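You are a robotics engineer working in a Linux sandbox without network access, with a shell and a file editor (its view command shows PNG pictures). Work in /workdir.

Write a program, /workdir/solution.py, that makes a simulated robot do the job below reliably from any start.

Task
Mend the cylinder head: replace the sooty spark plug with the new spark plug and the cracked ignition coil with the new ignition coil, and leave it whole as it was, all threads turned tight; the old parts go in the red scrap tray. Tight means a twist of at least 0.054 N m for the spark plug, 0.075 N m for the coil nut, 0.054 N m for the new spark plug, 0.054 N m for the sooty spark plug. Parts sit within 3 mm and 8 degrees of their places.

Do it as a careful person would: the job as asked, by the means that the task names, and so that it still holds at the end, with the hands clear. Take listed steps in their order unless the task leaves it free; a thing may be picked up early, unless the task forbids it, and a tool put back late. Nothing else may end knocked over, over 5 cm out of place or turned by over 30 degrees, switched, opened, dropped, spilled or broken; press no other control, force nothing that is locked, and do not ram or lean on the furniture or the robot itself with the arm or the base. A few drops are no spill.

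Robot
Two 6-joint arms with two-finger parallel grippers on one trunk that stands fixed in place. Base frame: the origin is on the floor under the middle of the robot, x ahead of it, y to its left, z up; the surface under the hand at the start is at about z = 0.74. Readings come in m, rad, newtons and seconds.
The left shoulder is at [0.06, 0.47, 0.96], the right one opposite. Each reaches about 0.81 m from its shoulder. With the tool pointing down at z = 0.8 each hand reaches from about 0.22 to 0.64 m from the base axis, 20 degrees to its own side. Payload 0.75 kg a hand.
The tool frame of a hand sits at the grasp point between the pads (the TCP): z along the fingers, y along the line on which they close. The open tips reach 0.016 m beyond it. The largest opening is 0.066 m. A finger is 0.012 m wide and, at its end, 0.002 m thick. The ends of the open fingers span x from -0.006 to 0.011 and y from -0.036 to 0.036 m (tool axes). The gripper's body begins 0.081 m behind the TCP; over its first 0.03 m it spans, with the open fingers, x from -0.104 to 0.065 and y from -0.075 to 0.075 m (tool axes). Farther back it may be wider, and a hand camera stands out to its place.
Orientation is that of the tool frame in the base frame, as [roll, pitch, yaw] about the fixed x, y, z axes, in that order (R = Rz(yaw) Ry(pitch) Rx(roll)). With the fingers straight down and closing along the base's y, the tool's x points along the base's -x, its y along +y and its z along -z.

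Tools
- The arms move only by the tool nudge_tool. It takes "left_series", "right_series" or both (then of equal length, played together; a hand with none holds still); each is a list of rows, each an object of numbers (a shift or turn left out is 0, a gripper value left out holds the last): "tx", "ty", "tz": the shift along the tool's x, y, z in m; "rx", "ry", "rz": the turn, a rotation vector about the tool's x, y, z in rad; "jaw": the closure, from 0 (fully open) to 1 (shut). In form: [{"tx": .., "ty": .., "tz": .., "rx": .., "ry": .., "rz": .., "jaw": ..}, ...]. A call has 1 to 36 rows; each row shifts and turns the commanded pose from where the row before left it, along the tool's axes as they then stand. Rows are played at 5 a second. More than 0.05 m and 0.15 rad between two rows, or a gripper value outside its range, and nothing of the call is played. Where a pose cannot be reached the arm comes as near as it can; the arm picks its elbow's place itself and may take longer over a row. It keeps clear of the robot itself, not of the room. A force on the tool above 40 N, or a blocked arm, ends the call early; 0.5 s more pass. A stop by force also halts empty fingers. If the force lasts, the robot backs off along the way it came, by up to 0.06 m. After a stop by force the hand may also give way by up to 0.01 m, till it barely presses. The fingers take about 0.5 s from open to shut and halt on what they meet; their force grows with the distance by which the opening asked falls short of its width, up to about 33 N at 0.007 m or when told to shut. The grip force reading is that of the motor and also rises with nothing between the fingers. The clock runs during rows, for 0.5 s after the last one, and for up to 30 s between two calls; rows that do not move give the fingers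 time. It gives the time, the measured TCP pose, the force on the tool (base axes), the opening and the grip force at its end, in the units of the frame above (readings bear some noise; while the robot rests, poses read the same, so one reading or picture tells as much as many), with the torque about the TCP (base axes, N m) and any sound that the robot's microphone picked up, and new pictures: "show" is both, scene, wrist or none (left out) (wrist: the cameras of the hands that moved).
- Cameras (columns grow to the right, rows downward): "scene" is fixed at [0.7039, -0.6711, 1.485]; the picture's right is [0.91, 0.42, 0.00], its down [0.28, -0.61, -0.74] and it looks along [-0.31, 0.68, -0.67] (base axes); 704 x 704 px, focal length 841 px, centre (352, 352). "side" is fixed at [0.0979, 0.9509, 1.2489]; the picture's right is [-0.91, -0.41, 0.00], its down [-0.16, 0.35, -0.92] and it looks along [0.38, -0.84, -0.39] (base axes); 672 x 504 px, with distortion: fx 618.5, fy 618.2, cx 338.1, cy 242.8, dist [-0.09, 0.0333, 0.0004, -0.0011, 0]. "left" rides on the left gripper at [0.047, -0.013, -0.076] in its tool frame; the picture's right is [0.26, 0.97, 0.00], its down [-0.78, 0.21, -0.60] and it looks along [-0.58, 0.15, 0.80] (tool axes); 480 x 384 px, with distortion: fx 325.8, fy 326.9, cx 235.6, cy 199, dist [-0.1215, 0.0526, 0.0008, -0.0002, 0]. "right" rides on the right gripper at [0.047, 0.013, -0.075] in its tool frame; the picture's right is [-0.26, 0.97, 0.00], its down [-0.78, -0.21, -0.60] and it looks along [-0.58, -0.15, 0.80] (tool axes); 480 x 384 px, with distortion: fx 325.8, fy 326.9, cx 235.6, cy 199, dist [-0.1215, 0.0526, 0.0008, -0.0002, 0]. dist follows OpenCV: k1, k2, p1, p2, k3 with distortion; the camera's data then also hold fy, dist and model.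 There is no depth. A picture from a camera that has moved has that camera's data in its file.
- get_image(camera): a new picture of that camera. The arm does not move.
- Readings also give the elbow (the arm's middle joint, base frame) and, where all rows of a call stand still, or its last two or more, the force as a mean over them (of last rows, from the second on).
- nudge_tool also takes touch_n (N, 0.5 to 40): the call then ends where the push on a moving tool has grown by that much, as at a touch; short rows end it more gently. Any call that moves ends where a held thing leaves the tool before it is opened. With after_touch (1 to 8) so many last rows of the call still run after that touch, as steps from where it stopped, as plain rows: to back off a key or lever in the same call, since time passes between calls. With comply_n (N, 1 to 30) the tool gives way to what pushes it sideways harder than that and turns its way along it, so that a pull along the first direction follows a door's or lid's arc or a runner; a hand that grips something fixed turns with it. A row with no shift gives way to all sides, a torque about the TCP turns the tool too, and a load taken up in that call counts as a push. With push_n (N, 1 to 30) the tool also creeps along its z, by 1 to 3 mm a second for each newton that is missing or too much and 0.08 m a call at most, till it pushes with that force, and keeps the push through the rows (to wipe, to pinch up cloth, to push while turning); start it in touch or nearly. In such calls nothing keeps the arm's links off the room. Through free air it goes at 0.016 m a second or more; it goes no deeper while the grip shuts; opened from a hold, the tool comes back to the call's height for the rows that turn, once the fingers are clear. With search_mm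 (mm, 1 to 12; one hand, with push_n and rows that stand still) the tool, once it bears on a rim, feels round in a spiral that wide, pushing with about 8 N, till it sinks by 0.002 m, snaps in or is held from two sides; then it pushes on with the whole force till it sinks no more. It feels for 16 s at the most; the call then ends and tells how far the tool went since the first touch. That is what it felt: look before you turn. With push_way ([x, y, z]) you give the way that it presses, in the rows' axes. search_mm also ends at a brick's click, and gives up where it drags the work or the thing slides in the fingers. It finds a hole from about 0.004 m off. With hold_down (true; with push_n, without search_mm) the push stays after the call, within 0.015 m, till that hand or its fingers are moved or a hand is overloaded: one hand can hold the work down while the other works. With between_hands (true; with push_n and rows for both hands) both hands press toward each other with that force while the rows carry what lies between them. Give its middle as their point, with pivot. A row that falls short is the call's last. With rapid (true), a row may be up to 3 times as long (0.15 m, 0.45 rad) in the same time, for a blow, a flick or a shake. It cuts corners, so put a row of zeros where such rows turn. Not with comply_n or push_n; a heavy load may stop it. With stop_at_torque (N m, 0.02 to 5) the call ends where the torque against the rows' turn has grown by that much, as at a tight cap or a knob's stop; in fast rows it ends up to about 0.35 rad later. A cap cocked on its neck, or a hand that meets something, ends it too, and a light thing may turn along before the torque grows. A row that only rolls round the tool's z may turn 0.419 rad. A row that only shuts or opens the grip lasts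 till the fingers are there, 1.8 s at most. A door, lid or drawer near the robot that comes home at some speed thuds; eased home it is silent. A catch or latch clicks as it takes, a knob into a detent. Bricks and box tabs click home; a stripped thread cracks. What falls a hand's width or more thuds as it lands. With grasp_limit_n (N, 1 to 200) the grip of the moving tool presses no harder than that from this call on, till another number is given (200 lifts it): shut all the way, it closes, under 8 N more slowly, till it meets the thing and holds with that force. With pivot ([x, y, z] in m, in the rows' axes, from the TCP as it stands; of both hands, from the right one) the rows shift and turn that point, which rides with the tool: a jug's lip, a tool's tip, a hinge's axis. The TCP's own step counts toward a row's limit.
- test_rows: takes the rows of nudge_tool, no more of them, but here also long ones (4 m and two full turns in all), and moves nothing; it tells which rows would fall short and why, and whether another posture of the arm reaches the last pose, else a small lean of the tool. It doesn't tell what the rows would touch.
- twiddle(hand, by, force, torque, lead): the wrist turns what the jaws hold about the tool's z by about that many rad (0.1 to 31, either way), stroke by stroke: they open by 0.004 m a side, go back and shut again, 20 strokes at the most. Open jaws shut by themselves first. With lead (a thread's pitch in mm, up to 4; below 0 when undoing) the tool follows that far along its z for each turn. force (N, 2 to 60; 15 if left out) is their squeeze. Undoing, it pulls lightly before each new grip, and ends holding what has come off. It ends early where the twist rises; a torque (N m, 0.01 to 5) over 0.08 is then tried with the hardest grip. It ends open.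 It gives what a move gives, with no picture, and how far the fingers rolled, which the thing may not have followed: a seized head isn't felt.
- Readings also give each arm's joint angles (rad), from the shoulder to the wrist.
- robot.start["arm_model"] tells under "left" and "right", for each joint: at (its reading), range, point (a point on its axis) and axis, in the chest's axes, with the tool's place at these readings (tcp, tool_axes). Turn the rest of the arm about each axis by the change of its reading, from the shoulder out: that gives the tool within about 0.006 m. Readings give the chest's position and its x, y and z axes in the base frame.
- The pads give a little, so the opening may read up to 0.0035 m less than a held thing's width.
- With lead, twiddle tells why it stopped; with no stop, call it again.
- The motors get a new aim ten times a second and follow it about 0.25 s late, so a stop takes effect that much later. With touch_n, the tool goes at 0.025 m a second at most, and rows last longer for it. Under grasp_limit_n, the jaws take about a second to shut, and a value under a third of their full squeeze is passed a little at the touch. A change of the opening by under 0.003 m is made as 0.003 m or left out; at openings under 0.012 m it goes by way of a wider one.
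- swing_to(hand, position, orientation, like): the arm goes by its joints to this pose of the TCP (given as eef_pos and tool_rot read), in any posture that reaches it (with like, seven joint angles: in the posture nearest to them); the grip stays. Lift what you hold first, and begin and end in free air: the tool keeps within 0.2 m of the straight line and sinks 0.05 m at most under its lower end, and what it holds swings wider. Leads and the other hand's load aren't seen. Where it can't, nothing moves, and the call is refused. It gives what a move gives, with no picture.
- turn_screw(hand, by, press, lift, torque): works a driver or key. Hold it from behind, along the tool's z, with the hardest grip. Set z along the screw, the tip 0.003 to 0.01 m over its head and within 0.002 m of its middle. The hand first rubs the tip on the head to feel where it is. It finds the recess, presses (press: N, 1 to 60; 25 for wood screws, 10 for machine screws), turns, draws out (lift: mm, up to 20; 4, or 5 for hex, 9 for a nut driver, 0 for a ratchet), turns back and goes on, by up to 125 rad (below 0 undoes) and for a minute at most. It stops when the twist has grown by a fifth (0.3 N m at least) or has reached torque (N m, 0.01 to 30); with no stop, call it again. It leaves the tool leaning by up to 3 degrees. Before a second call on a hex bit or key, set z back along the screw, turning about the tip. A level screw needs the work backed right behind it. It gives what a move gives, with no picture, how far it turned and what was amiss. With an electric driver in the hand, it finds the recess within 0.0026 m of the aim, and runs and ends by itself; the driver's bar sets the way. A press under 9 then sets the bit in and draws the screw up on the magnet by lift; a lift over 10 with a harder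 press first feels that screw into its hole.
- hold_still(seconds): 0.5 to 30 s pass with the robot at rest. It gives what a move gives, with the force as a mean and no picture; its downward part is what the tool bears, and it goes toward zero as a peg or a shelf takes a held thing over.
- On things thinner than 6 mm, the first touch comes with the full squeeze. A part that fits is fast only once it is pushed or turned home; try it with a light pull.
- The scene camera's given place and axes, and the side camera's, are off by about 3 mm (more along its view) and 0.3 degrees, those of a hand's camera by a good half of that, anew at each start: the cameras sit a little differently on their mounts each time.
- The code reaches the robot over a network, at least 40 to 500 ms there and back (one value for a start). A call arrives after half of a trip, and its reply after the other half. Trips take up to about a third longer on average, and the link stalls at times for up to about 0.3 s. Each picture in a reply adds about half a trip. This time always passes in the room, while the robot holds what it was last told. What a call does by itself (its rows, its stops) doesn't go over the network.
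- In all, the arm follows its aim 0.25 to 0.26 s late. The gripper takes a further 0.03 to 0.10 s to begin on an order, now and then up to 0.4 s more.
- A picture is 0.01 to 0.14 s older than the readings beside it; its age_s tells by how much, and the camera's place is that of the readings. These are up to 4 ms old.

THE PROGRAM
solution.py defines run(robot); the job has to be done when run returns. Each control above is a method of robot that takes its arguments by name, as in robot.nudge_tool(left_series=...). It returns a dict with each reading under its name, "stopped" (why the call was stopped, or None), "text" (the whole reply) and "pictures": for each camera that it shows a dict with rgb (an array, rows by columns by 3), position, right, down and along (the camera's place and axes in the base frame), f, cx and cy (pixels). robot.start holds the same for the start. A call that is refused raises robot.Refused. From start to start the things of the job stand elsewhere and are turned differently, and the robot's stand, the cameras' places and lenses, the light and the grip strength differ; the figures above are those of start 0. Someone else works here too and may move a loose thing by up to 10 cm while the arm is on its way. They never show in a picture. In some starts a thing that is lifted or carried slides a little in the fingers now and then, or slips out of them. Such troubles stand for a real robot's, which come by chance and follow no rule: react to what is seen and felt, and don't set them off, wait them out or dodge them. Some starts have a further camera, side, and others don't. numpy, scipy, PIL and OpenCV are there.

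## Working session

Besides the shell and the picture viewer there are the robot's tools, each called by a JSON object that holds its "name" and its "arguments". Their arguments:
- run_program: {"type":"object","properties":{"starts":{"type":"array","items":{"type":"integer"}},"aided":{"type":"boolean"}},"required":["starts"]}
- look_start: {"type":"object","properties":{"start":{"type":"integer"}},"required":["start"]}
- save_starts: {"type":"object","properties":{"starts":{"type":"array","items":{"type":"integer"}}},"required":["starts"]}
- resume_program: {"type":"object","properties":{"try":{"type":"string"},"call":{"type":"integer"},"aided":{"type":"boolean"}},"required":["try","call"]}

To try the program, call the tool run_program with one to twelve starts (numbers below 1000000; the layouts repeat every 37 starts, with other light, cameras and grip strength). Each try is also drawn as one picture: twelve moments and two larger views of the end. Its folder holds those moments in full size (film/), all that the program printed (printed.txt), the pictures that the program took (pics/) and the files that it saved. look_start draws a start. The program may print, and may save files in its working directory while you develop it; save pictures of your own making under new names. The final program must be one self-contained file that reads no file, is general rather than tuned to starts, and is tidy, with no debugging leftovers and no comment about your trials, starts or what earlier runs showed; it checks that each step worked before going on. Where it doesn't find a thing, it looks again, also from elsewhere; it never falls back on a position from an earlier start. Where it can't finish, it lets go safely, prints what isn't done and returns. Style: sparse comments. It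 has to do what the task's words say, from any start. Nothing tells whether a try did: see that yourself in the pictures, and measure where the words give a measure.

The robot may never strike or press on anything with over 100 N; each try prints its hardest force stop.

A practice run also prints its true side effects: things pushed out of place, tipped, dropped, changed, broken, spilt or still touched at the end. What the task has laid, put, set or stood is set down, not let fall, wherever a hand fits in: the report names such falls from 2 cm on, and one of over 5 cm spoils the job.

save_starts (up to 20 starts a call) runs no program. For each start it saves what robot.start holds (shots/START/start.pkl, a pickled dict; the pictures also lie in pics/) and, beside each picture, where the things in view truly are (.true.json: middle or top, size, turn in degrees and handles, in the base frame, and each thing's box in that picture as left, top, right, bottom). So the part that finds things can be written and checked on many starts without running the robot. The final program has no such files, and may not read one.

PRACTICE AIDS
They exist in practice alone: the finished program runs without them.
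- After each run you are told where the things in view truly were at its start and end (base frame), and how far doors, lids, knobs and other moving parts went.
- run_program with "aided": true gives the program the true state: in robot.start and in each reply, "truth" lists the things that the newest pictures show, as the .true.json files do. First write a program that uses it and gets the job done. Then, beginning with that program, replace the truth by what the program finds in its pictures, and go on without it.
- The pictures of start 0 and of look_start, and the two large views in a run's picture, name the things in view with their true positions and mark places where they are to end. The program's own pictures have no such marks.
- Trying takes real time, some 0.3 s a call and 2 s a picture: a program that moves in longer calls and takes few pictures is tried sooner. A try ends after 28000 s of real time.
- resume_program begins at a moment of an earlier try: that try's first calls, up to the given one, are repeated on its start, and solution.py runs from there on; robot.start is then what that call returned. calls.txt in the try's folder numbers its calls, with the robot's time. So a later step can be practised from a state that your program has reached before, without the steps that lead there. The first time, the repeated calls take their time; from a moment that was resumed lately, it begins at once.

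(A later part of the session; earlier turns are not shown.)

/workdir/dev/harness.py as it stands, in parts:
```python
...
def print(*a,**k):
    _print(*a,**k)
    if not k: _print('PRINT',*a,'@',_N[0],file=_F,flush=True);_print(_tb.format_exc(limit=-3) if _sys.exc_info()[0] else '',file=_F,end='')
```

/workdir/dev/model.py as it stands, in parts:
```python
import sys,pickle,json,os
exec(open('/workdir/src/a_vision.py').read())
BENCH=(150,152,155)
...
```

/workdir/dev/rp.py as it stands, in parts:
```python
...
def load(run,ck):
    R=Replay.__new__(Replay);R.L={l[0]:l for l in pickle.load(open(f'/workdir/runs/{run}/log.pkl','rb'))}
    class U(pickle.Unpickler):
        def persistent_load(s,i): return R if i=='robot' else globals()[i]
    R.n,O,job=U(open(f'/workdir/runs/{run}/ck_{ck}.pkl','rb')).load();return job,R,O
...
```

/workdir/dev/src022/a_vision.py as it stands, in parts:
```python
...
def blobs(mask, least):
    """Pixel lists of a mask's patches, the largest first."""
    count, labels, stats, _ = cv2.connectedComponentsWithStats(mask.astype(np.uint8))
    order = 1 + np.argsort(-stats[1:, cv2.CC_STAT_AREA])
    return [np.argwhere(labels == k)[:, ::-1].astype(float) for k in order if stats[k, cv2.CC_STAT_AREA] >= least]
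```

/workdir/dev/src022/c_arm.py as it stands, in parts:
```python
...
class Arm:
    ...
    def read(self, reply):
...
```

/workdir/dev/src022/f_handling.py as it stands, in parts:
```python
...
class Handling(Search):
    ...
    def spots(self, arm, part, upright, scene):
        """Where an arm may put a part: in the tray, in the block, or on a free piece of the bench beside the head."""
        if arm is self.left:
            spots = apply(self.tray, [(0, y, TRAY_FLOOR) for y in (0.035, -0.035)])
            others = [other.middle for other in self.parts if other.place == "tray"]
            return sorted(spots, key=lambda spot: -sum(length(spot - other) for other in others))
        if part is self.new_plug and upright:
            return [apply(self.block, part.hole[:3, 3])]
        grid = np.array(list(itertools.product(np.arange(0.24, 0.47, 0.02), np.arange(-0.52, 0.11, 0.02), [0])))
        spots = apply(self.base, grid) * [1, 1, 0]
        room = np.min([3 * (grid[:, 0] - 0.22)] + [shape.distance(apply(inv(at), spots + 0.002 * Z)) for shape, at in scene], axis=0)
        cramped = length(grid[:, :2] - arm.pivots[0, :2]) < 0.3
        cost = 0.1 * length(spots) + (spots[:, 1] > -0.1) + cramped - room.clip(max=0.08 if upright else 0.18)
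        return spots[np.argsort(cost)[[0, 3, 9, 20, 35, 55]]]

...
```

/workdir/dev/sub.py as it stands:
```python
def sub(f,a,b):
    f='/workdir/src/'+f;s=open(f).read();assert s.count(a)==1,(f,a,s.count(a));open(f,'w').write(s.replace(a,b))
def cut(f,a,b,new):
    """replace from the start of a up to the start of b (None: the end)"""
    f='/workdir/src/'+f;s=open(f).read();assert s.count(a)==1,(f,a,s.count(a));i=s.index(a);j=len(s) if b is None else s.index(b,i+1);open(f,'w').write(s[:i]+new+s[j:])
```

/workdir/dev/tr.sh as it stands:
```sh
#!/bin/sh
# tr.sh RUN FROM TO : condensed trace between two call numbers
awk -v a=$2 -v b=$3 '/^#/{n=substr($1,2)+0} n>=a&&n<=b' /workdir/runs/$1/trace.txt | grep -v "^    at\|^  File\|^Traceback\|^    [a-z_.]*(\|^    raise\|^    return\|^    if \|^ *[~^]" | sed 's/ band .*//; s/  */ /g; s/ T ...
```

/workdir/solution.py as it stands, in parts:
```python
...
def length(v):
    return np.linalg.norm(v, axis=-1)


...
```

{"name": "run_program", "arguments": {"starts": [612,613,614,615,616,617,618,619,620,621,622,623], "aided": true}}

```text
start 612: the program ran to its end; ended at 868 s after 327 calls; force stops 0; side effects: none; picture: runs/023_start612/film.png
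truly, at the start (base frame, m): cylinder head middle [0.405, -0.055, 0.814], turned -90.0 degrees; spark plug middle [0.383, 0.027, 0.834], turned -90.0 degrees; ignition coil middle [0.378, 0.024, 0.871], turned -90.0 degrees; coil nut middle [0.352, 0.005, 0.886], turned -90.0 degrees; spark plug middle [0.383, -0.055, 0.834], turned -90.0 degrees; ignition coil middle [0.378, -0.058, 0.871], turned -90.0 degrees; coil nut middle [0.352, -0.077, 0.886], turned -90.0 degrees; new spark plug middle [0.387, -0.237, 0.781], turned -77.0 degrees; new ignition coil middle [0.397, -0.303, 0.778], turned -77.0 degrees; coil nut middle [0.352, -0.159, 0.886], turned -90.0 degrees; sooty spark plug middle [0.383, -0.137, 0.834], turned -90.0 degrees; cracked ignition coil middle [0.378, -0.14, 0.871], turned -90.0 degrees; red scrap tray top [0.34, 0.225, 0.744], turned -90.0 degrees; red scrap tray middle [0.34, 0.225, 0.755], turned -90.0 degrees; spares block middle [0.395, -0.272, 0.754], turned -77.0 degrees; leaflet middle [0.622, 0.136, 0.873], turned -81.0 degrees
truly, at the end (base frame, m): cylinder head middle [0.405, -0.055, 0.814], turned -90.0 degrees; ignition coil middle [0.378, 0.024, 0.871], turned -90.0 degrees; coil nut middle [0.352, 0.005, 0.886], turned -90.0 degrees; spark plug middle [0.383, -0.055, 0.834], turned -90.0 degrees; ignition coil middle [0.378, -0.058, 0.871], turned -90.0 degrees; coil nut middle [0.352, -0.077, 0.886], turned -90.0 degrees; new spark plug middle [0.383, -0.137, 0.834], turned -31.0 degrees; new ignition coil middle [0.378, -0.14, 0.871], turned -89.0 degrees; coil nut middle [0.352, -0.159, 0.886], turned -61.0 degrees; sooty spark plug middle [0.343, 0.189, 0.751], turned 45.0 degrees; cracked ignition coil middle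 [0.342, 0.259, 0.76], turned -128.0 degrees; red scrap tray top [0.34, 0.225, 0.744], turned -90.0 degrees; spares block middle [0.393, -0.273, 0.754], turned -78.0 degrees; red scrap tray middle [0.34, 0.225, 0.755], turned -90.0 degrees
Mishap: the fingers missed the coil nut
Done

start 613: the program ran to its end; ended at 723 s after 283 calls; force stops 0; side effects: none; picture: runs/023_start613/film.png
truly, at the start (base frame, m): cylinder head middle [0.405, -0.055, 0.814], turned -90.0 degrees; spark plug middle [0.383, 0.027, 0.834], turned -90.0 degrees; ignition coil middle [0.378, 0.024, 0.871], turned -90.0 degrees; coil nut middle [0.352, 0.005, 0.886], turned -90.0 degrees; spark plug middle [0.383, -0.055, 0.834], turned -90.0 degrees; ignition coil middle [0.378, -0.058, 0.871], turned -90.0 degrees; coil nut middle [0.352, -0.077, 0.886], turned -90.0 degrees; new spark plug middle [0.433, -0.245, 0.781], turned -95.0 degrees; new ignition coil middle [0.423, -0.311, 0.778], turned -95.0 degrees; coil nut middle [0.352, -0.159, 0.886], turned -90.0 degrees; sooty spark plug middle [0.383, -0.137, 0.834], turned -90.0 degrees; cracked ignition coil middle [0.378, -0.14, 0.871], turned -90.0 degrees; red scrap tray top [0.34, 0.225, 0.744], turned -90.0 degrees; red scrap tray middle [0.34, 0.225, 0.755], turned -90.0 degrees; spares block middle [0.43, -0.281, 0.754], turned -95.0 degrees; leaflet middle [0.629, 0.258, 0.873], turned -90.0 degrees
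truly, at the end (base frame, m): cylinder head middle [0.405, -0.055, 0.814], turned -90.0 degrees; spark plug middle [0.383, 0.027, 0.834], turned -90.0 degrees; ignition coil middle [0.378, 0.024, 0.871], turned -90.0 degrees; coil nut middle [0.352, 0.005, 0.886], turned -90.0 degrees; spark plug middle [0.383, -0.055, 0.834], turned -90.0 degrees; ignition coil middle [0.378, -0.058, 0.871], turned -90.0 degrees; coil nut middle [0.352, -0.077, 0.886], turned -90.0 degrees; new spark plug middle [0.383, -0.137, 0.834], turned -56.0 degrees; new ignition coil middle [0.378, -0.14, 0.871], turned -90.0 degrees; coil nut middle [0.352, -0.159, 0.886], turned -60.0 degrees; sooty spark plug middle [0.345, 0.2, 0.751], turned 54.0 degrees; cracked ignition coil middle [0.346, 0.26, 0.76], turned -127.0 degrees; red scrap tray top [0.34, 0.225, 0.744], turned -90.0 degrees; spares block middle [0.428, -0.282, 0.754], turned -95.0 degrees; red scrap tray middle [0.34, 0.225, 0.755], turned -90.0 degrees; leaflet middle [0.629, 0.258, 0.873], turned -90.0 degrees
Done

start 614: the program ran to its end; ended at 747 s after 275 calls; force stops 0; side effects: none; picture: runs/023_start614/film.png
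truly, at the start (base frame, m): cylinder head middle [0.405, -0.105, 0.814], turned -90.0 degrees; spark plug middle [0.383, -0.023, 0.834], turned -90.0 degrees; ignition coil middle [0.378, -0.026, 0.871], turned -90.0 degrees; coil nut middle [0.352, -0.045, 0.886], turned -90.0 degrees; spark plug middle [0.383, -0.105, 0.834], turned -90.0 degrees; ignition coil middle [0.378, -0.108, 0.871], turned -90.0 degrees; coil nut middle [0.352, -0.127, 0.886], turned -90.0 degrees; new spark plug middle [0.329, -0.334, 0.781], turned -69.0 degrees; new ignition coil middle [0.349, -0.398, 0.778], turned -69.0 degrees; coil nut middle [0.352, -0.209, 0.886], turned -90.0 degrees; sooty spark plug middle [0.383, -0.187, 0.834], turned -90.0 degrees; cracked ignition coil middle [0.378, -0.19, 0.871], turned -90.0 degrees; red scrap tray top [0.34, 0.175, 0.744], turned -90.0 degrees; red scrap tray middle [0.34, 0.175, 0.755], turned -90.0 degrees; spares block middle [0.342, -0.368, 0.754], turned -69.0 degrees; leaflet middle [0.599, 0.184, 0.873], turned -74.0 degrees
truly, at the end (base frame, m): cylinder head middle [0.405, -0.105, 0.814], turned -90.0 degrees; spark plug middle [0.383, -0.023, 0.834], turned -90.0 degrees; ignition coil middle [0.378, -0.026, 0.871], turned -90.0 degrees; coil nut middle [0.352, -0.045, 0.886], turned -90.0 degrees; spark plug middle [0.383, -0.105, 0.834], turned -90.0 degrees; ignition coil middle [0.378, -0.108, 0.871], turned -90.0 degrees; coil nut middle [0.352, -0.127, 0.886], turned -90.0 degrees; new spark plug middle [0.383, -0.187, 0.834], turned -31.0 degrees; new ignition coil middle [0.378, -0.19, 0.871], turned -89.0 degrees; coil nut middle [0.352, -0.209, 0.886], turned -61.0 degrees; sooty spark plug middle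 [0.341, 0.142, 0.751], turned 41.0 degrees; cracked ignition coil middle [0.338, 0.214, 0.76], turned -133.0 degrees; red scrap tray top [0.34, 0.175, 0.744], turned -90.0 degrees; spares block middle [0.34, -0.369, 0.754], turned -69.0 degrees; red scrap tray middle [0.34, 0.175, 0.755], turned -90.0 degrees; leaflet middle [0.599, 0.184, 0.873], turned -74.0 degrees
Done

start 615: the program ran to its end; ended at 685 s after 275 calls; force stops 0; side effects: none; picture: runs/023_start615/film.png
truly, at the start (base frame, m): cylinder head middle [0.505, -0.055, 0.814], turned -90.0 degrees; spark plug middle [0.483, 0.027, 0.834], turned -90.0 degrees; ignition coil middle [0.478, 0.024, 0.871], turned -90.0 degrees; coil nut middle [0.452, 0.005, 0.886], turned -90.0 degrees; spark plug middle [0.483, -0.055, 0.834], turned -90.0 degrees; ignition coil middle [0.478, -0.058, 0.871], turned -90.0 degrees; coil nut middle [0.452, -0.077, 0.886], turned -90.0 degrees; new spark plug middle [0.331, -0.17, 0.781], turned -98.0 degrees; new ignition coil middle [0.317, -0.235, 0.778], turned -98.0 degrees; coil nut middle [0.452, -0.159, 0.886], turned -90.0 degrees; sooty spark plug middle [0.483, -0.137, 0.834], turned -90.0 degrees; cracked ignition coil middle [0.478, -0.14, 0.871], turned -90.0 degrees; red scrap tray top [0.44, 0.225, 0.744], turned -90.0 degrees; spares block middle [0.326, -0.206, 0.754], turned -98.0 degrees; red scrap tray middle [0.44, 0.225, 0.755], turned -90.0 degrees
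truly, at the end (base frame, m): cylinder head middle [0.505, -0.055, 0.814], turned -90.0 degrees; spark plug middle [0.483, 0.027, 0.834], turned -90.0 degrees; ignition coil middle [0.478, 0.024, 0.871], turned -90.0 degrees; coil nut middle [0.452, 0.005, 0.886], turned -90.0 degrees; spark plug middle [0.483, -0.055, 0.834], turned -90.0 degrees; ignition coil middle [0.478, -0.058, 0.871], turned -90.0 degrees; coil nut middle [0.452, -0.077, 0.886], turned -90.0 degrees; new spark plug middle [0.483, -0.137, 0.834], turned -60.0 degrees; new ignition coil middle [0.478, -0.14, 0.871], turned -89.0 degrees; coil nut middle [0.452, -0.159, 0.886], turned -61.0 degrees; sooty spark plug middle [0.441, 0.188, 0.751], turned 53.0 degrees; cracked ignition coil middle [0.438, 0.264, 0.76], turned -119.0 degrees; red scrap tray top [0.44, 0.225, 0.744], turned -90.0 degrees; spares block middle [0.325, -0.206, 0.754], turned -97.0 degrees; red scrap tray middle [0.44, 0.225, 0.755], turned -90.0 degrees
Done

start 616: the program ran to its end; ended at 719 s after 303 calls; force stops 0; side effects: none; picture: runs/023_start616/film.png
truly, at the start (base frame, m): cylinder head middle [0.455, -0.005, 0.814], turned -90.0 degrees; spark plug middle [0.433, 0.077, 0.834], turned -90.0 degrees; ignition coil middle [0.428, 0.074, 0.871], turned -90.0 degrees; coil nut middle [0.402, 0.055, 0.886], turned -90.0 degrees; spark plug middle [0.433, -0.005, 0.834], turned -90.0 degrees; ignition coil middle [0.428, -0.008, 0.871], turned -90.0 degrees; coil nut middle [0.402, -0.027, 0.886], turned -90.0 degrees; new spark plug middle [0.42, -0.242, 0.781], turned -62.0 degrees; new ignition coil middle [0.447, -0.303, 0.778], turned -62.0 degrees; coil nut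 middle [0.402, -0.109, 0.886], turned -90.0 degrees; sooty spark plug middle [0.433, -0.087, 0.834], turned -90.0 degrees; cracked ignition coil middle [0.428, -0.09, 0.871], turned -90.0 degrees; red scrap tray top [0.39, 0.275, 0.744], turned -90.0 degrees; red scrap tray middle [0.39, 0.275, 0.755], turned -90.0 degrees; spares block middle [0.437, -0.274, 0.754], turned -62.0 degrees; leaflet middle [0.662, 0.243, 0.873], turned -81.0 degrees
truly, at the end (base frame, m): cylinder head middle [0.455, -0.005, 0.814], turned -90.0 degrees; spark plug middle [0.433, 0.077, 0.834], turned -90.0 degrees; ignition coil middle [0.428, 0.074, 0.871], turned -90.0 degrees; coil nut middle [0.402, 0.055, 0.886], turned -90.0 degrees; spark plug middle [0.433, -0.005, 0.834], turned -90.0 degrees; ignition coil middle [0.428, -0.008, 0.871], turned -90.0 degrees; coil nut middle [0.402, -0.027, 0.886], turned -90.0 degrees; new spark plug middle [0.433, -0.087, 0.834], turned -16.0 degrees; new ignition coil middle [0.428, -0.09, 0.871], turned -89.0 degrees; coil nut middle [0.402, -0.109, 0.886], turned 2.0 degrees; sooty spark plug middle [0.39, 0.235, 0.751], turned 39.0 degrees; cracked ignition coil middle [0.391, 0.311, 0.76], turned -116.0 degrees; red scrap tray top [0.39, 0.275, 0.744], turned -90.0 degrees; red scrap tray middle [0.39, 0.275, 0.755], turned -90.0 degrees; spares block middle [0.435, -0.274, 0.754], turned -63.0 degrees
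Done

start 617: the program ran to its end; ended at 737 s after 297 calls; force stops 1, the hardest at 40 N; side effects: none; picture: runs/023_start617/film.png
truly, at the start (base frame, m): cylinder head middle [0.405, -0.055, 0.814], turned -90.0 degrees; spark plug middle [0.383, 0.027, 0.834], turned -90.0 degrees; ignition coil middle [0.378, 0.024, 0.871], turned -90.0 degrees; coil nut middle [0.352, 0.005, 0.886], turned -90.0 degrees; spark plug middle [0.383, -0.055, 0.834], turned -90.0 degrees; ignition coil middle [0.378, -0.058, 0.871], turned -90.0 degrees; coil nut middle [0.352, -0.077, 0.886], turned -90.0 degrees; new spark plug middle [0.363, -0.315, 0.781], turned -57.0 degrees; new ignition coil middle [0.394, -0.374, 0.778], turned -57.0 degrees; coil nut middle [0.352, -0.159, 0.886], turned -90.0 degrees; sooty spark plug middle [0.383, -0.137, 0.834], turned -90.0 degrees; cracked ignition coil middle [0.378, -0.14, 0.871], turned -90.0 degrees; red scrap tray top [0.34, 0.225, 0.744], turned -90.0 degrees; spares block middle [0.382, -0.346, 0.754], turned -57.0 degrees; red scrap tray middle [0.34, 0.225, 0.755], turned -90.0 degrees; leaflet middle [0.642, 0.315, 0.873], turned -91.0 degrees
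truly, at the end (base frame, m): cylinder head middle [0.405, -0.055, 0.814], turned -90.0 degrees; spark plug middle [0.383, 0.027, 0.834], turned -90.0 degrees; ignition coil middle [0.378, 0.024, 0.871], turned -90.0 degrees; coil nut middle [0.352, 0.005, 0.886], turned -90.0 degrees; spark plug middle [0.383, -0.055, 0.834], turned -90.0 degrees; ignition coil middle [0.378, -0.058, 0.871], turned -90.0 degrees; coil nut middle [0.352, -0.077, 0.886], turned -90.0 degrees; new spark plug middle [0.383, -0.137, 0.834], turned -10.0 degrees; new ignition coil middle [0.378, -0.14, 0.871], turned -89.0 degrees; coil nut middle [0.352, -0.159, 0.886], turned -64.0 degrees; sooty spark plug middle [0.34, 0.19, 0.751], turned 47.0 degrees; cracked ignition coil middle [0.342, 0.263, 0.76], turned -127.0 degrees; red scrap tray top [0.34, 0.225, 0.744], turned -90.0 degrees; spares block middle [0.381, -0.346, 0.754], turned -57.0 degrees; red scrap tray middle [0.34, 0.225, 0.755], turned -90.0 degrees; leaflet middle [0.642, 0.315, 0.873], turned -91.0 degrees
Done

start 618: the program ran to its end; ended at 735 s after 291 calls; force stops 0; side effects: none; picture: runs/023_start618/film.png
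truly, at the start (base frame, m): cylinder head middle [0.505, -0.155, 0.814], turned -90.0 degrees; spark plug middle [0.483, -0.073, 0.834], turned -90.0 degrees; ignition coil middle [0.478, -0.076, 0.871], turned -90.0 degrees; coil nut middle [0.452, -0.095, 0.886], turned -90.0 degrees; spark plug middle [0.483, -0.155, 0.834], turned -90.0 degrees; ignition coil middle [0.478, -0.158, 0.871], turned -90.0 degrees; coil nut middle [0.452, -0.177, 0.886], turned -90.0 degrees; new spark plug middle [0.358, -0.245, 0.781], turned -102.0 degrees; new ignition coil middle [0.34, -0.309, 0.778], turned -102.0 degrees; coil nut middle [0.452, -0.259, 0.886], turned -90.0 degrees; sooty spark plug middle [0.483, -0.237, 0.834], turned -90.0 degrees; cracked ignition coil middle [0.478, -0.24, 0.871], turned -90.0 degrees; red scrap tray top [0.44, 0.125, 0.744], turned -90.0 degrees; red scrap tray middle [0.44, 0.125, 0.755], turned -90.0 degrees; spares block middle [0.351, -0.28, 0.754], turned -102.0 degrees
truly, at the end (base frame, m): cylinder head middle [0.505, -0.155, 0.814], turned -90.0 degrees; spark plug middle [0.483, -0.073, 0.834], turned -90.0 degrees; ignition coil middle [0.478, -0.076, 0.871], turned -90.0 degrees; coil nut middle [0.452, -0.095, 0.886], turned -90.0 degrees; spark plug middle [0.483, -0.155, 0.834], turned -90.0 degrees; ignition coil middle [0.478, -0.158, 0.871], turned -90.0 degrees; coil nut middle [0.452, -0.177, 0.886], turned -90.0 degrees; new spark plug middle [0.483, -0.237, 0.834], turned -75.0 degrees; new ignition coil middle [0.478, -0.24, 0.871], turned -90.0 degrees; coil nut middle [0.452, -0.259, 0.886], turned -62.0 degrees; sooty spark plug middle [0.438, 0.098, 0.751], turned 46.0 degrees; cracked ignition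 coil middle [0.44, 0.168, 0.76], turned -129.0 degrees; red scrap tray top [0.438, 0.123, 0.744], turned -90.0 degrees; spares block middle [0.35, -0.28, 0.754], turned -102.0 degrees
Done

start 619: the program ran to its end; ended at 749 s after 307 calls; force stops 0; side effects: none; picture: runs/023_start619/film.png
truly, at the start (base frame, m): cylinder head middle [0.405, -0.055, 0.814], turned -90.0 degrees; spark plug middle [0.383, 0.027, 0.834], turned -90.0 degrees; ignition coil middle [0.378, 0.024, 0.871], turned -90.0 degrees; coil nut middle [0.352, 0.005, 0.886], turned -90.0 degrees; spark plug middle [0.383, -0.055, 0.834], turned -90.0 degrees; ignition coil middle [0.378, -0.058, 0.871], turned -90.0 degrees; coil nut middle [0.352, -0.077, 0.886], turned -90.0 degrees; new spark plug middle [0.494, -0.269, 0.781], turned -128.0 degrees; new ignition coil middle [0.45, -0.319, 0.778], turned -128.0 degrees; coil nut middle [0.352, -0.159, 0.886], turned -90.0 degrees; sooty spark plug middle [0.383, -0.137, 0.834], turned -90.0 degrees; cracked ignition coil middle [0.378, -0.14, 0.871], turned -90.0 degrees; red scrap tray top [0.34, 0.225, 0.744], turned -90.0 degrees; red scrap tray middle [0.34, 0.225, 0.755], turned -90.0 degrees; spares block middle [0.472, -0.298, 0.754], turned -128.0 degrees; leaflet middle [0.625, 0.177, 0.873], turned -79.0 degrees
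truly, at the end (base frame, m): cylinder head middle [0.405, -0.055, 0.814], turned -90.0 degrees; spark plug middle [0.383, 0.027, 0.834], turned -90.0 degrees; ignition coil middle [0.378, 0.024, 0.871], turned -90.0 degrees; coil nut middle [0.352, 0.005, 0.886], turned -90.0 degrees; spark plug middle [0.383, -0.055, 0.834], turned -90.0 degrees; ignition coil middle [0.378, -0.058, 0.871], turned -90.0 degrees; coil nut middle [0.352, -0.077, 0.886], turned -90.0 degrees; new spark plug middle [0.383, -0.137, 0.834], turned -80.0 degrees; new ignition coil middle [0.378, -0.14, 0.871], turned -90.0 degrees; coil nut middle [0.352, -0.159, 0.886], turned 2.0 degrees; sooty spark plug middle [0.335, 0.185, 0.751], turned 40.0 degrees; cracked ignition coil middle [0.343, 0.263, 0.76], turned -127.0 degrees; red scrap tray top [0.34, 0.225, 0.744], turned -90.0 degrees; spares block middle [0.47, -0.299, 0.754], turned -128.0 degrees; red scrap tray middle [0.34, 0.225, 0.755], turned -90.0 degrees
Done

start 620: the program ran to its end; ended at 779 s after 280 calls; force stops 0; side effects: none; picture: runs/023_start620/film.png
truly, at the start (base frame, m): cylinder head middle [0.505, -0.055, 0.814], turned -90.0 degrees; spark plug middle [0.483, 0.027, 0.834], turned -90.0 degrees; ignition coil middle [0.478, 0.024, 0.871], turned -90.0 degrees; coil nut middle [0.452, 0.005, 0.886], turned -90.0 degrees; spark plug middle [0.483, -0.055, 0.834], turned -90.0 degrees; ignition coil middle [0.478, -0.058, 0.871], turned -90.0 degrees; coil nut middle [0.452, -0.077, 0.886], turned -90.0 degrees; new spark plug middle [0.412, -0.259, 0.781], turned -66.0 degrees; new ignition coil middle [0.434, -0.322, 0.778], turned -66.0 degrees; coil nut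 middle [0.452, -0.159, 0.886], turned -90.0 degrees; sooty spark plug middle [0.483, -0.137, 0.834], turned -90.0 degrees; cracked ignition coil middle [0.478, -0.14, 0.871], turned -90.0 degrees; red scrap tray top [0.44, 0.225, 0.744], turned -90.0 degrees; red scrap tray middle [0.44, 0.225, 0.755], turned -90.0 degrees; spares block middle [0.426, -0.292, 0.754], turned -66.0 degrees
truly, at the end (base frame, m): cylinder head middle [0.505, -0.055, 0.814], turned -90.0 degrees; spark plug middle [0.483, 0.027, 0.834], turned -90.0 degrees; ignition coil middle [0.478, 0.024, 0.871], turned -90.0 degrees; coil nut middle [0.452, 0.005, 0.886], turned -90.0 degrees; spark plug middle [0.483, -0.055, 0.834], turned -90.0 degrees; ignition coil middle [0.478, -0.058, 0.871], turned -90.0 degrees; coil nut middle [0.452, -0.077, 0.886], turned -90.0 degrees; new spark plug middle [0.483, -0.137, 0.834], turned -30.0 degrees; new ignition coil middle [0.478, -0.14, 0.871], turned -90.0 degrees; coil nut middle [0.452, -0.159, 0.886], turned 5.0 degrees; sooty spark plug middle [0.439, 0.185, 0.751], turned 50.0 degrees; cracked ignition coil middle [0.442, 0.262, 0.76], turned -120.0 degrees; red scrap tray top [0.44, 0.225, 0.744], turned -90.0 degrees; spares block middle [0.424, -0.293, 0.754], turned -66.0 degrees; red scrap tray middle [0.44, 0.225, 0.755], turned -90.0 degrees
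Mishap: the coil nut slipped out of the fingers
Done

start 621: the program ran to its end; ended at 769 s after 278 calls; force stops 0; side effects: none; picture: runs/023_start621/film.png
truly, at the start (base frame, m): cylinder head middle [0.455, -0.055, 0.814], turned -90.0 degrees; spark plug middle [0.433, 0.027, 0.834], turned -90.0 degrees; ignition coil middle [0.428, 0.024, 0.871], turned -90.0 degrees; coil nut middle [0.402, 0.005, 0.886], turned -90.0 degrees; spark plug middle [0.433, -0.055, 0.834], turned -90.0 degrees; ignition coil middle [0.428, -0.058, 0.871], turned -90.0 degrees; coil nut middle [0.402, -0.077, 0.886], turned -90.0 degrees; new spark plug middle [0.42, -0.316, 0.781], turned -50.0 degrees; new ignition coil middle [0.459, -0.371, 0.778], turned -50.0 degrees; coil nut middle [0.402, -0.159, 0.886], turned -90.0 degrees; sooty spark plug middle [0.433, -0.137, 0.834], turned -90.0 degrees; cracked ignition coil middle [0.428, -0.14, 0.871], turned -90.0 degrees; red scrap tray top [0.39, 0.225, 0.744], turned -90.0 degrees; spares block middle [0.443, -0.344, 0.754], turned -50.0 degrees; red scrap tray middle [0.39, 0.225, 0.755], turned -90.0 degrees
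truly, at the end (base frame, m): cylinder head middle [0.455, -0.055, 0.814], turned -90.0 degrees; spark plug middle [0.433, 0.027, 0.834], turned -90.0 degrees; ignition coil middle [0.428, 0.024, 0.871], turned -90.0 degrees; coil nut middle [0.402, 0.005, 0.886], turned -90.0 degrees; ignition coil middle [0.428, -0.058, 0.871], turned -90.0 degrees; coil nut middle [0.402, -0.077, 0.886], turned -90.0 degrees; new spark plug middle [0.433, -0.137, 0.834], turned -7.0 degrees; new ignition coil middle [0.428, -0.14, 0.871], turned -90.0 degrees; coil nut middle [0.402, -0.159, 0.886], turned -2.0 degrees; sooty spark plug middle [0.392, 0.183, 0.751], turned 50.0 degrees; cracked ignition coil middle [0.397, 0.26, 0.76], turned -123.0 degrees; red scrap tray top [0.39, 0.225, 0.744], turned -90.0 degrees; spares block middle [0.441, -0.345, 0.754], turned -50.0 degrees; red scrap tray middle [0.39, 0.225, 0.755], turned -90.0 degrees; leaflet middle [0.697, 0.296, 0.873], turned -96.0 degrees
Done

start 622: the program ran to its end; ended at 758 s after 288 calls; force stops 0; side effects: none; picture: runs/023_start622/film.png
truly, at the start (base frame, m): cylinder head middle [0.455, -0.005, 0.814], turned -90.0 degrees; spark plug middle [0.433, 0.077, 0.834], turned -90.0 degrees; ignition coil middle [0.428, 0.074, 0.871], turned -90.0 degrees; coil nut middle [0.402, 0.055, 0.886], turned -90.0 degrees; spark plug middle [0.433, -0.005, 0.834], turned -90.0 degrees; ignition coil middle [0.428, -0.008, 0.871], turned -90.0 degrees; coil nut middle [0.402, -0.027, 0.886], turned -90.0 degrees; new spark plug middle [0.465, -0.247, 0.781], turned -113.0 degrees; new ignition coil middle [0.434, -0.307, 0.778], turned -113.0 degrees; coil nut middle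 [0.402, -0.109, 0.886], turned -90.0 degrees; sooty spark plug middle [0.433, -0.087, 0.834], turned -90.0 degrees; cracked ignition coil middle [0.428, -0.09, 0.871], turned -90.0 degrees; red scrap tray top [0.39, 0.275, 0.744], turned -90.0 degrees; spares block middle [0.45, -0.28, 0.754], turned -113.0 degrees; red scrap tray middle [0.39, 0.275, 0.755], turned -90.0 degrees; leaflet middle [0.665, 0.21, 0.873], turned -82.0 degrees
truly, at the end (base frame, m): cylinder head middle [0.455, -0.005, 0.814], turned -90.0 degrees; spark plug middle [0.433, 0.077, 0.834], turned -90.0 degrees; ignition coil middle [0.428, 0.074, 0.871], turned -90.0 degrees; coil nut middle [0.402, 0.055, 0.886], turned -90.0 degrees; spark plug middle [0.433, -0.005, 0.834], turned -90.0 degrees; ignition coil middle [0.428, -0.008, 0.871], turned -90.0 degrees; coil nut middle [0.402, -0.027, 0.886], turned -90.0 degrees; new spark plug middle [0.433, -0.087, 0.834], turned -66.0 degrees; new ignition coil middle [0.428, -0.09, 0.871], turned -90.0 degrees; coil nut middle [0.402, -0.109, 0.886], turned -3.0 degrees; sooty spark plug middle [0.391, 0.238, 0.751], turned 39.0 degrees; cracked ignition coil middle [0.393, 0.313, 0.76], turned -117.0 degrees; red scrap tray top [0.39, 0.275, 0.744], turned -90.0 degrees; red scrap tray middle [0.39, 0.275, 0.755], turned -90.0 degrees; spares block middle [0.447, -0.282, 0.754], turned -113.0 degrees
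Done

start 623: the program ran to its end; ended at 762 s after 283 calls; force stops 0; side effects: none; picture: runs/023_start623/film.png
truly, at the start (base frame, m): cylinder head middle [0.405, -0.055, 0.814], turned -90.0 degrees; spark plug middle [0.383, 0.027, 0.834], turned -90.0 degrees; ignition coil middle [0.378, 0.024, 0.871], turned -90.0 degrees; coil nut middle [0.352, 0.005, 0.886], turned -90.0 degrees; spark plug middle [0.383, -0.055, 0.834], turned -90.0 degrees; ignition coil middle [0.378, -0.058, 0.871], turned -90.0 degrees; coil nut middle [0.352, -0.077, 0.886], turned -90.0 degrees; new spark plug middle [0.449, -0.273, 0.781], turned -103.0 degrees; new ignition coil middle [0.429, -0.337, 0.778], turned -103.0 degrees; coil nut middle [0.352, -0.159, 0.886], turned -90.0 degrees; sooty spark plug middle [0.383, -0.137, 0.834], turned -90.0 degrees; cracked ignition coil middle [0.378, -0.14, 0.871], turned -90.0 degrees; red scrap tray top [0.34, 0.225, 0.744], turned -90.0 degrees; red scrap tray middle [0.34, 0.225, 0.755], turned -90.0 degrees; spares block middle [0.441, -0.308, 0.754], turned -103.0 degrees; leaflet middle [0.562, 0.307, 0.873], turned -95.0 degrees
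truly, at the end (base frame, m): cylinder head middle [0.405, -0.055, 0.814], turned -90.0 degrees; ignition coil middle [0.378, 0.024, 0.871], turned -90.0 degrees; coil nut middle [0.352, 0.005, 0.886], turned -90.0 degrees; spark plug middle [0.383, -0.055, 0.834], turned -90.0 degrees; ignition coil middle [0.378, -0.058, 0.871], turned -90.0 degrees; coil nut middle [0.352, -0.077, 0.886], turned -90.0 degrees; new spark plug middle [0.383, -0.137, 0.834], turned -59.0 degrees; new ignition coil middle [0.378, -0.14, 0.871], turned -90.0 degrees; coil nut middle [0.352, -0.159, 0.886], turned -1.0 degrees; sooty spark plug middle [0.343, 0.19, 0.751], turned 45.0 degrees; cracked ignition coil middle [0.344, 0.263, 0.76], turned -127.0 degrees; red scrap tray top [0.34, 0.225, 0.744], turned -90.0 degrees; leaflet middle [0.562, 0.307, 0.873], turned -95.0 degrees; spares block middle [0.44, -0.309, 0.754], turned -103.0 degrees; red scrap tray middle [0.34, 0.225, 0.755], turned -90.0 degrees
Done
```

```bash
cd /workdir; grep -n "PRINT\|stopped" runs/023_start612/trace.txt runs/023_start617/trace.txt runs/023_start620/trace.txt | cut -c1-260
```

```text
runs/023_start612/trace.txt:610:PRINT Mishap: the fingers missed the coil nut @ 250
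runs/023_start612/trace.txt:773:PRINT Done @ 321
runs/023_start617/trace.txt:642:#244 596s R start_thread  6r g12.0 F[-1  0 -1] T0.01 stopped in row 4 (right hand): the force on the tool passed its limit at 40 N (the reading CN<-31,-22,153 y125 t0>
runs/023_start617/trace.txt:715:PRINT Done @ 291
runs/023_start620/trace.txt:157:#63 203s R put_down  11r g0.0 F[0 1 1] T-0.01 heard: thud stopped in row 8 (right hand): the held thing left the tool; the commanded pose is now the CN<-202,-132,5 y102 t0>
runs/023_start620/trace.txt:158:PRINT Mishap: the coil nut slipped out of the fingers @ 63
runs/023_start620/trace.txt:694:PRINT Done @ 274
```

```bash
cd /workdir; sh dev/tr.sh 023_start612 240 268 330; grep -n "accept coil nut" runs/023_start612/trace.txt; sh dev/tr.sh 023_start617 236 250 260; sh dev/tr.sh 023_start620 58 72 330
```

```text
#240 627s R withdraw g45.2 F[2 2 0]
#241 628s R withdraw g45.2 F[0 0 0] | fit65 n714 q0.75 | height_of new ignition coil 0.2 |CHECKPOINT f 241
#242 633s R pick g66.0 F[-1 0 0] | fit_from1 coil nut [[ 39.7 -271.2 5.3] t0 q0.88 n70] | fit_from1 coil nut [[ 39.7 -271.2 5.3] t0 q0.88 n70] | accept coil nut bench [ 39.7 -271.2 5.3] t0 h-172
#243 635s R reach_for g25.4 F[ 1 0 -1] CN<-42,-272,5 y68 t0> | fit_from1 coil nut [[ 39.7 -271.2 5.3] t0 q0.00 n107] | fit_from1 coil nut [[ 39.7 -271.2 5.3] t0 q0.00 n107]
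#244 637s R reach_for g25.4 F[ 2 -1 -1]
#245 639s R reach_for g25.4 F[ 1 -1 -1] | trim 2 miss [ 0.4 0.5 -0.7] 0.3
#246 641s R reach_for g25.4 F[-1 -1 0]
#247 643s R reach_for g25.4 F[0 0 0]
#248 645s R reach_for g25.4 F[ 0 1 -1]
#249 646s R reach_for g25.4 F[2 0 0] | trim 3 miss [-0.1 -0.2 1. ] 0.2
#250 647s R pick g0.0 F[ 1 0 -1] |PRINT Mishap: the fingers missed the coil nut @ 250 |<run_path>.Trouble: the fingers missed the coil nut
#251 649s L recover g37.0 F[1 0 0]
#252 651s L recover g37.0 F[-1 1 -2]
#253 652s R recover g16.0 F[0 0 0]
#254 655s R recover g16.0 F[ 0 0 -1]
#255 657s L stand_by g37.0 F[1 0 1]
#256 660s R look_from g66.0 F[2 0 0] | fit65 n36 q0.58 | fit3 n97 q0.96 | footprint [ 7.3 -138.6 0. ] 15 1.13 | fit3 n95 q0.98 | fit3 n87 q0.95 | fit_from1 coil nut [[ -41.6 -272.5 5.2] t1 q0.86 n27]
#257 666s R look_from g66.0 F[-1 0 1] | fit3 n62 q0.98 | footprint [ -5.1 -180. 0. ] -75 0.69 | fit3 n135 q0.42 | fit3 n137 q0.41
#258 673s R look_from g66.0 F[0 0 0] | fit65 n60 q0.89 | fit3 n36 q0.86 | footprint [ 10.7 -147.1 0. ] 10 0.64 | fit3 n33 q0.85 | fit3 n34 q0.88 | fit_from2 coil nut [[ -41.2 -272.3 5. ] t0 q0.90 n134] [[ -41.2 -272.3 5. ] t1 q0.89 n135] | fit_from2 coil nut | accept coil nut bench [ -41.2 -272.3 5.3] t0 h-173
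#259 684s R pick g66.0 F[ 0 1 -1] | fit_from1 coil nut [[ -42.1 -272.7 5.3] t0 q0.91 n69] | fit_from1 coil nut [[ -42.1 -272.7 5.3] t0 q0.91 n69] | accept coil nut bench [ -42.1 -272.7 5.2] t0 h-172
#260 686s R reach_for g25.2 F[2 0 0] | fit_from1 coil nut [[ -41.5 -272.2 5.3] t0 q0.85 n102] | fit_from1 coil nut [[ -41.5 -272.2 5.3] t0 q0.85 n102] | accept coil nut bench [ -41.5 -272.2 5.2] t0 h-171
#261 688s R reach_for g25.2 F[-2 0 0]
#262 690s R reach_for g25.2 F[0 0 0]
#263 691s R reach_for g25.2 F[0 0 0] | trim 3 miss [-0.4 0.7 2.8] 0.8
#264 694s R reach_for g25.2 F[0 0 0]
#265 696s R reach_for g25.2 F[0 0 0] | trim 1 miss [ 0.6 0.5 -0.2] 0.1
#266 697s R pick g12.0 F[0 0 0] CN<-42,-271,5 y68 t0>
#267 699s R pick g12.0 F[1 1 0] CN<-41,-273,50 y68 t0>
#268 704s R carry_over g12.0 F[0 0 0] CN<-27,-27,172 y125 t1> | fit65 n824 q0.70 | fit3 n100 q0.69 | in hand [ 0.6 0. 20.6] [-0.5 0.1] by [ 0. -0.2 -0.1 0.1 -0.4 0. ] seen

177:    accept coil nut bench [  40.  -275.1    5.3] t0 h-171
182:    accept coil nut bench [  40.5 -270.9    5.3] t0 h-170
595:    accept coil nut bench [  39.7 -271.2    5.3] t0 h-172
651:    accept coil nut bench [ -41.2 -272.3    5.3] t0 h-173
656:    accept coil nut bench [ -42.1 -272.7    5.2] t0 h-172
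661:    accept coil nut bench [ -41.5 -272.2    5.2] t0 h-171

#236 582s R carry_over g12.0 F[0 0 0] CN<-31,-23,173 y125 t0> | fit65 n883 q0.70 | fit3 n104 q0.62 | fit3 n103 q0.62 | fit3 n101 q0.63 | fit3 n90 q0.18 | fit3 n88 q0.20 | fit3 n91 q0.22 | fit3 n86 q0.30 | fit3 n102 q0.64 | fit3 n102 q0.52 | fit3 n101 q0.50 | f
#237 585s R carry_over g12.0 F[ 1 -1 -1] CN<-30,-23,161 y125 t1> | fit65 n889 q0.65 | fit3 n102 q0.65 | fit3 n104 q0.66 | fit3 n101 q0.68 | fit3 n97 q0.28 | fit3 n94 q0.37 | fit3 n94 q0.33 | fit3 n91 q0.26 | fit3 n99 q0.63 | fit3 n100 q0.56 | fit3 n100 q0.48 |
#238 588s R carry_over g12.0 F[ 1 0 -1] CN<-30,-22,162 y125 t1>
#239 589s R carry_over g12.0 F[-1 0 -1] CN<-30,-23,162 y125 t1>
#240 590s R carry_over g12.0 F[-3 -1 -1] CN<-30,-24,162 y125 t1>
#241 592s R carry_over g12.0 F[ 1 0 -1] CN<-30,-23,162 y125 t1>
#242 594s R carry_over g12.0 F[ 0 -1 0] CN<-30,-22,162 y125 t1>
#243 595s R carry_over g12.0 F[-1 -1 -1] CN<-31,-23,163 y125 t1> | trim 6 miss [ 0.5 -0.7 1. ] 0.6
#244 596s R start_thread g12.0 F[-1 0 -1] stopped in row 4 (right hand): the force on the tool passed its limit at 40 N (the reading CN<-31,-22,153 y125 t0> | lowered -0.1
#245 598s R start_thread g12.0 F[ 2 2 16]
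#246 600s R start_thread g12.0 F[ 2 2 15] z169.4 r0.71 CN<-31,-22,153 y64 t0>
#247 601s R lifts g12.0 F[ 4 5 -21]
#248 602s R lifts g12.0 F[ 2 2 -2]
#249 604s R wind_back g19.0 F[1 1 1] z169.8 r-0.34 | fit68 n1075 q0.64
#250 606s R wind_back g19.0 F[0 0 0] | trim 1 miss [-0.6 0.7 -0.1] 1.3


#58 194s R lifts g12.0 F[ 1 1 -2] CN<-32,-23,157 y127 t1>
#59 196s R lifts g12.0 F[ 0 0 -2] CN<-32,-22,162 y127 t1>
#60 198s R unscrew g12.0 F[2 2 0] CN<-33,-23,175 y127 t1>
#61 200s R withdraw g12.0 F[-2 -1 -1] CN<-33,-23,205 y127 t1>
#62 201s R withdraw g12.0 F[-1 -1 -1] CN<-33,-23,206 y127 t1>
#63 203s R put_down g0.0 F[0 1 1] heard: thud stopped in row 8 (right hand): the held thing left the tool;  CN<-202,-132,5 y102 t0> |PRINT Mishap: the coil nut slipped out of the fingers @ 63 |<run_path>.Trouble: the coil nut slipped out of the fingers
#64 204s L recover g66.0 F[0 0 0]
#65 206s L recover g66.0 F[0 0 0]
#66 208s R recover g16.0 F[0 0 0]
#67 210s R recover g16.0 F[-2 -1 -1]
#68 212s L stand_by g66.0 F[0 0 0]
#69 215s R look_from g66.0 F[0 1 0] | fit65 n541 q0.81 | fit17 n196 q0.89 | fit_from1 coil nut [[-202.4 -131.6 5.3] t1 q0.77 n37]
#70 221s R look_from g66.0 F[-1 0 -1] | fit65 n321 q0.70 | fit17 n245 q0.84
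#71 227s R look_from g66.0 F[ 0 0 -1] | fit17 n31 q1.00 | footprint [-177.5 111.5 0. ] -5 0.42 | fit17 n39 q0.05 | fit_from2 coil nut [[-202.8 -132.2 6. ] t0 q0.96 n135] [[-202.8 -132.2 5.9] t0 q0.95 n139] | fit_from2 coil nut | accept coil nut bench [-202.8 -132.2 5.3] t0 h164 |CHECKPOINT b 71
#72 237s R reach_for g46.0 F[0 0 0] | fit65 n726 q0.76
```

```bash
cd /workdir; python3 - <<'EOF'
import glob,re,pickle
for d in sorted(glob.glob('runs/02[23]_*')):
    t=open(d+'/trace.txt').read()
    st=pickle.load(open(d+'/start.pkl','rb'));h=[x for x in st['truth'] if x['name']=='cylinder head'][0]['centre']
    b=[x for x in st['truth'] if x['name']=='spares block'][0]['centre']
    m=re.search(r'accept coil nut bench \[\s*(\S+)\s+(\S+)',t)
    print(d[-3:],'plug',round(h[0]-.022,3),round(h[1]-.082,3),'block',b[:2],'nut',round(float(m[1])/1e3+h[0]-.022,3),round(float(m[2])/1e3+h[1]-.082,3))
EOF
```

```text
600 plug 0.383 -0.037 block [0.418, -0.183] nut 0.262 -0.2
601 plug 0.433 -0.087 block [0.321, -0.242] nut 0.459 -0.256
602 plug 0.383 -0.237 block [0.379, -0.373] nut 0.46 -0.476
603 plug 0.383 -0.187 block [0.42, -0.375] nut 0.364 -0.497
604 plug 0.383 -0.137 block [0.45, -0.352] nut 0.336 -0.321
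605 plug 0.383 -0.137 block [0.435, -0.365] nut 0.319 -0.278
606 plug 0.433 -0.087 block [0.493, -0.255] nut 0.355 -0.258
607 plug 0.383 -0.137 block [0.354, -0.339] nut 0.461 -0.274
608 plug 0.383 -0.137 block [0.394, -0.275] nut 0.383 -0.423
609 plug 0.383 -0.137 block [0.37, -0.362] nut 0.453 -0.275
610 plug 0.433 -0.087 block [0.329, -0.172] nut 0.466 -0.256
611 plug 0.383 -0.137 block [0.322, -0.351] nut 0.462 -0.278
612 plug 0.383 -0.137 block [0.395, -0.272] nut 0.423 -0.412
613 plug 0.383 -0.137 block [0.43, -0.281] nut 0.363 -0.417
614 plug 0.383 -0.187 block [0.342, -0.368] nut 0.457 -0.34
615 plug 0.483 -0.137 block [0.326, -0.206] nut 0.459 -0.317
616 plug 0.433 -0.087 block [0.437, -0.274] nut 0.283 -0.221
617 plug 0.383 -0.137 block [0.382, -0.346] nut 0.464 -0.277
618 plug 0.483 -0.237 block [0.351, -0.28] nut 0.46 -0.418
619 plug 0.383 -0.137 block [0.472, -0.298] nut 0.321 -0.318
620 plug 0.483 -0.137 block [0.426, -0.292] nut 0.28 -0.269
621 plug 0.433 -0.137 block [0.443, -0.344] nut 0.296 -0.277
622 plug 0.433 -0.087 block [0.45, -0.28] nut 0.297 -0.238
623 plug 0.383 -0.137 block [0.441, -0.308] nut 0.316 -0.317
```

```bash
cd /workdir; cat > /tmp/e2.py <<'EOF'
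exec(open('/workdir/dev/sub.py').read())
sub('f_handling.py','''        cost = 0.1 * length(spots) + (spots[:, 1] > -0.1) + cramped - room.clip(max=0.08 if upright else 0.18)
''','''        near_edge = (0.33 - grid[:, 0]).clip(0)
        cost = 0.1 * length(spots) + (spots[:, 1] > -0.1) + cramped + 0.5 * near_edge - room.clip(max=0.08 if upright else 0.18)
''')
EOF
python3 /tmp/e2.py; sh dev/mk.sh; python3 - <<'EOF'
import ast,re,collections
s=open('/workdir/solution.py').read();t=ast.parse(s)
names=set()
for n in ast.walk(t):
    if isinstance(n,(ast.FunctionDef,ast.ClassDef)): names.add(n.name)
    if isinstance(n,ast.Name) and isinstance(n.ctx,ast.Store): names.add(n.id)
    if isinstance(n,ast.Attribute) and isinstance(n.ctx,ast.Store): names.add(n.attr)
    if isinstance(n,ast.arg): names.add(n.arg)
loads=collections.Counter()
for n in ast.walk(t):
    if isinstance(n,ast.Name) and isinstance(n.ctx,ast.Load): loads[n.id]+=1
    if isinstance(n,ast.Attribute) and isinstance(n.ctx,ast.Load): loads[n.attr]+=1
print('unused',[n for n in names if not loads[n]])
for f in ast.walk(t):
    if isinstance(f,ast.FunctionDef):
        st={n.id for n in ast.walk(f) if isinstance(n,ast.Name) and isinstance(n.ctx,ast.Store)}|{a.arg for a in f.args.args}
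        ld={n.id for n in ast.walk(f) if isinstance(n,ast.Name) and isinstance(n.ctx,ast.Load)}
        if st-ld-{'_'}: print(f.name,st-ld-{'_'})
print(max(map(len,s.split('\n'))),sum(len(l)>140 for l in s.split('\n')),s.count('\n'));print([l.strip() for l in s.split('\n') if '#' in l])
EOF
```

```text
unused ['__init__', 'run', '_']
blobs {'count'}
trials {'self'}
fit_from {'self'}
holds {'self'}
can_take {'self'}
leans {'self'}
reach_for {'self'}
154 15 1804
['# The work frame has its origin on the bench under the faulty plug, x towards the valve cover and y along the head.', '# What the robot stands on, in the base frame.', "# Friction leaves each joint in a band about its command: the band's middle, and its width against the usual one.", "# Errors of the joints' zeros, the base in the work frame, the camera's mount and the pose of the moment.", '# How a threaded part is worked: its way along the thread, the turn of a stroke, the strokes of a call, the opening for the way', '# back, the height from which the fingers come down on it, the turns between readings of the torque before and after it rises,', '# and the mean torque over so many readings that is tight.', '# What parts of one kind share: the seat, the grip from above and its width, the thread, the directions that point down when one', '# lies flat or leans on something, other holds (place, turns about the axis or None for any, width), and the tilt from which it stands up.']
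```

```bash
cd /workdir; cat > /tmp/e3.py <<'EOF'
exec(open('/workdir/dev/sub.py').read())
sub('a_vision.py','count, labels, stats, _ =','_, labels, stats, _ =')
EOF
python3 /tmp/e3.py; awk 'length>140{print FILENAME":"FNR": "length}' src/*.py; sh dev/mk.sh dev/x.py; sh dev/dr.sh 0 8 17 23 26 31
```

```text
src/b_models.py:70: 145
src/b_models.py:109: 152
src/c_arm.py:127: 141
src/c_arm.py:420: 152
src/d_survey.py:18: 154
src/d_survey.py:23: 144
src/d_survey.py:136: 150
src/d_survey.py:160: 150
src/d_survey.py:186: 143
src/e_search.py:86: 144
src/e_search.py:97: 142
src/f_handling.py:25: 142
src/f_handling.py:55: 151
src/f_handling.py:57: 150
src/f_handling.py:155: 142
== 8       1 Done;      1 time 501.3999999999881; 
== 0       1 Done;      1 time 497.7999999999882; 
== 17       1 Done;      1 time 496.79999999998824; 
== 23       1 Done;      1 time 494.7999999999884; 
== 26       1 Done;      1 time 494.1999999999884; 
== 31       1 Done;      1 time 498.39999999998815; 
```

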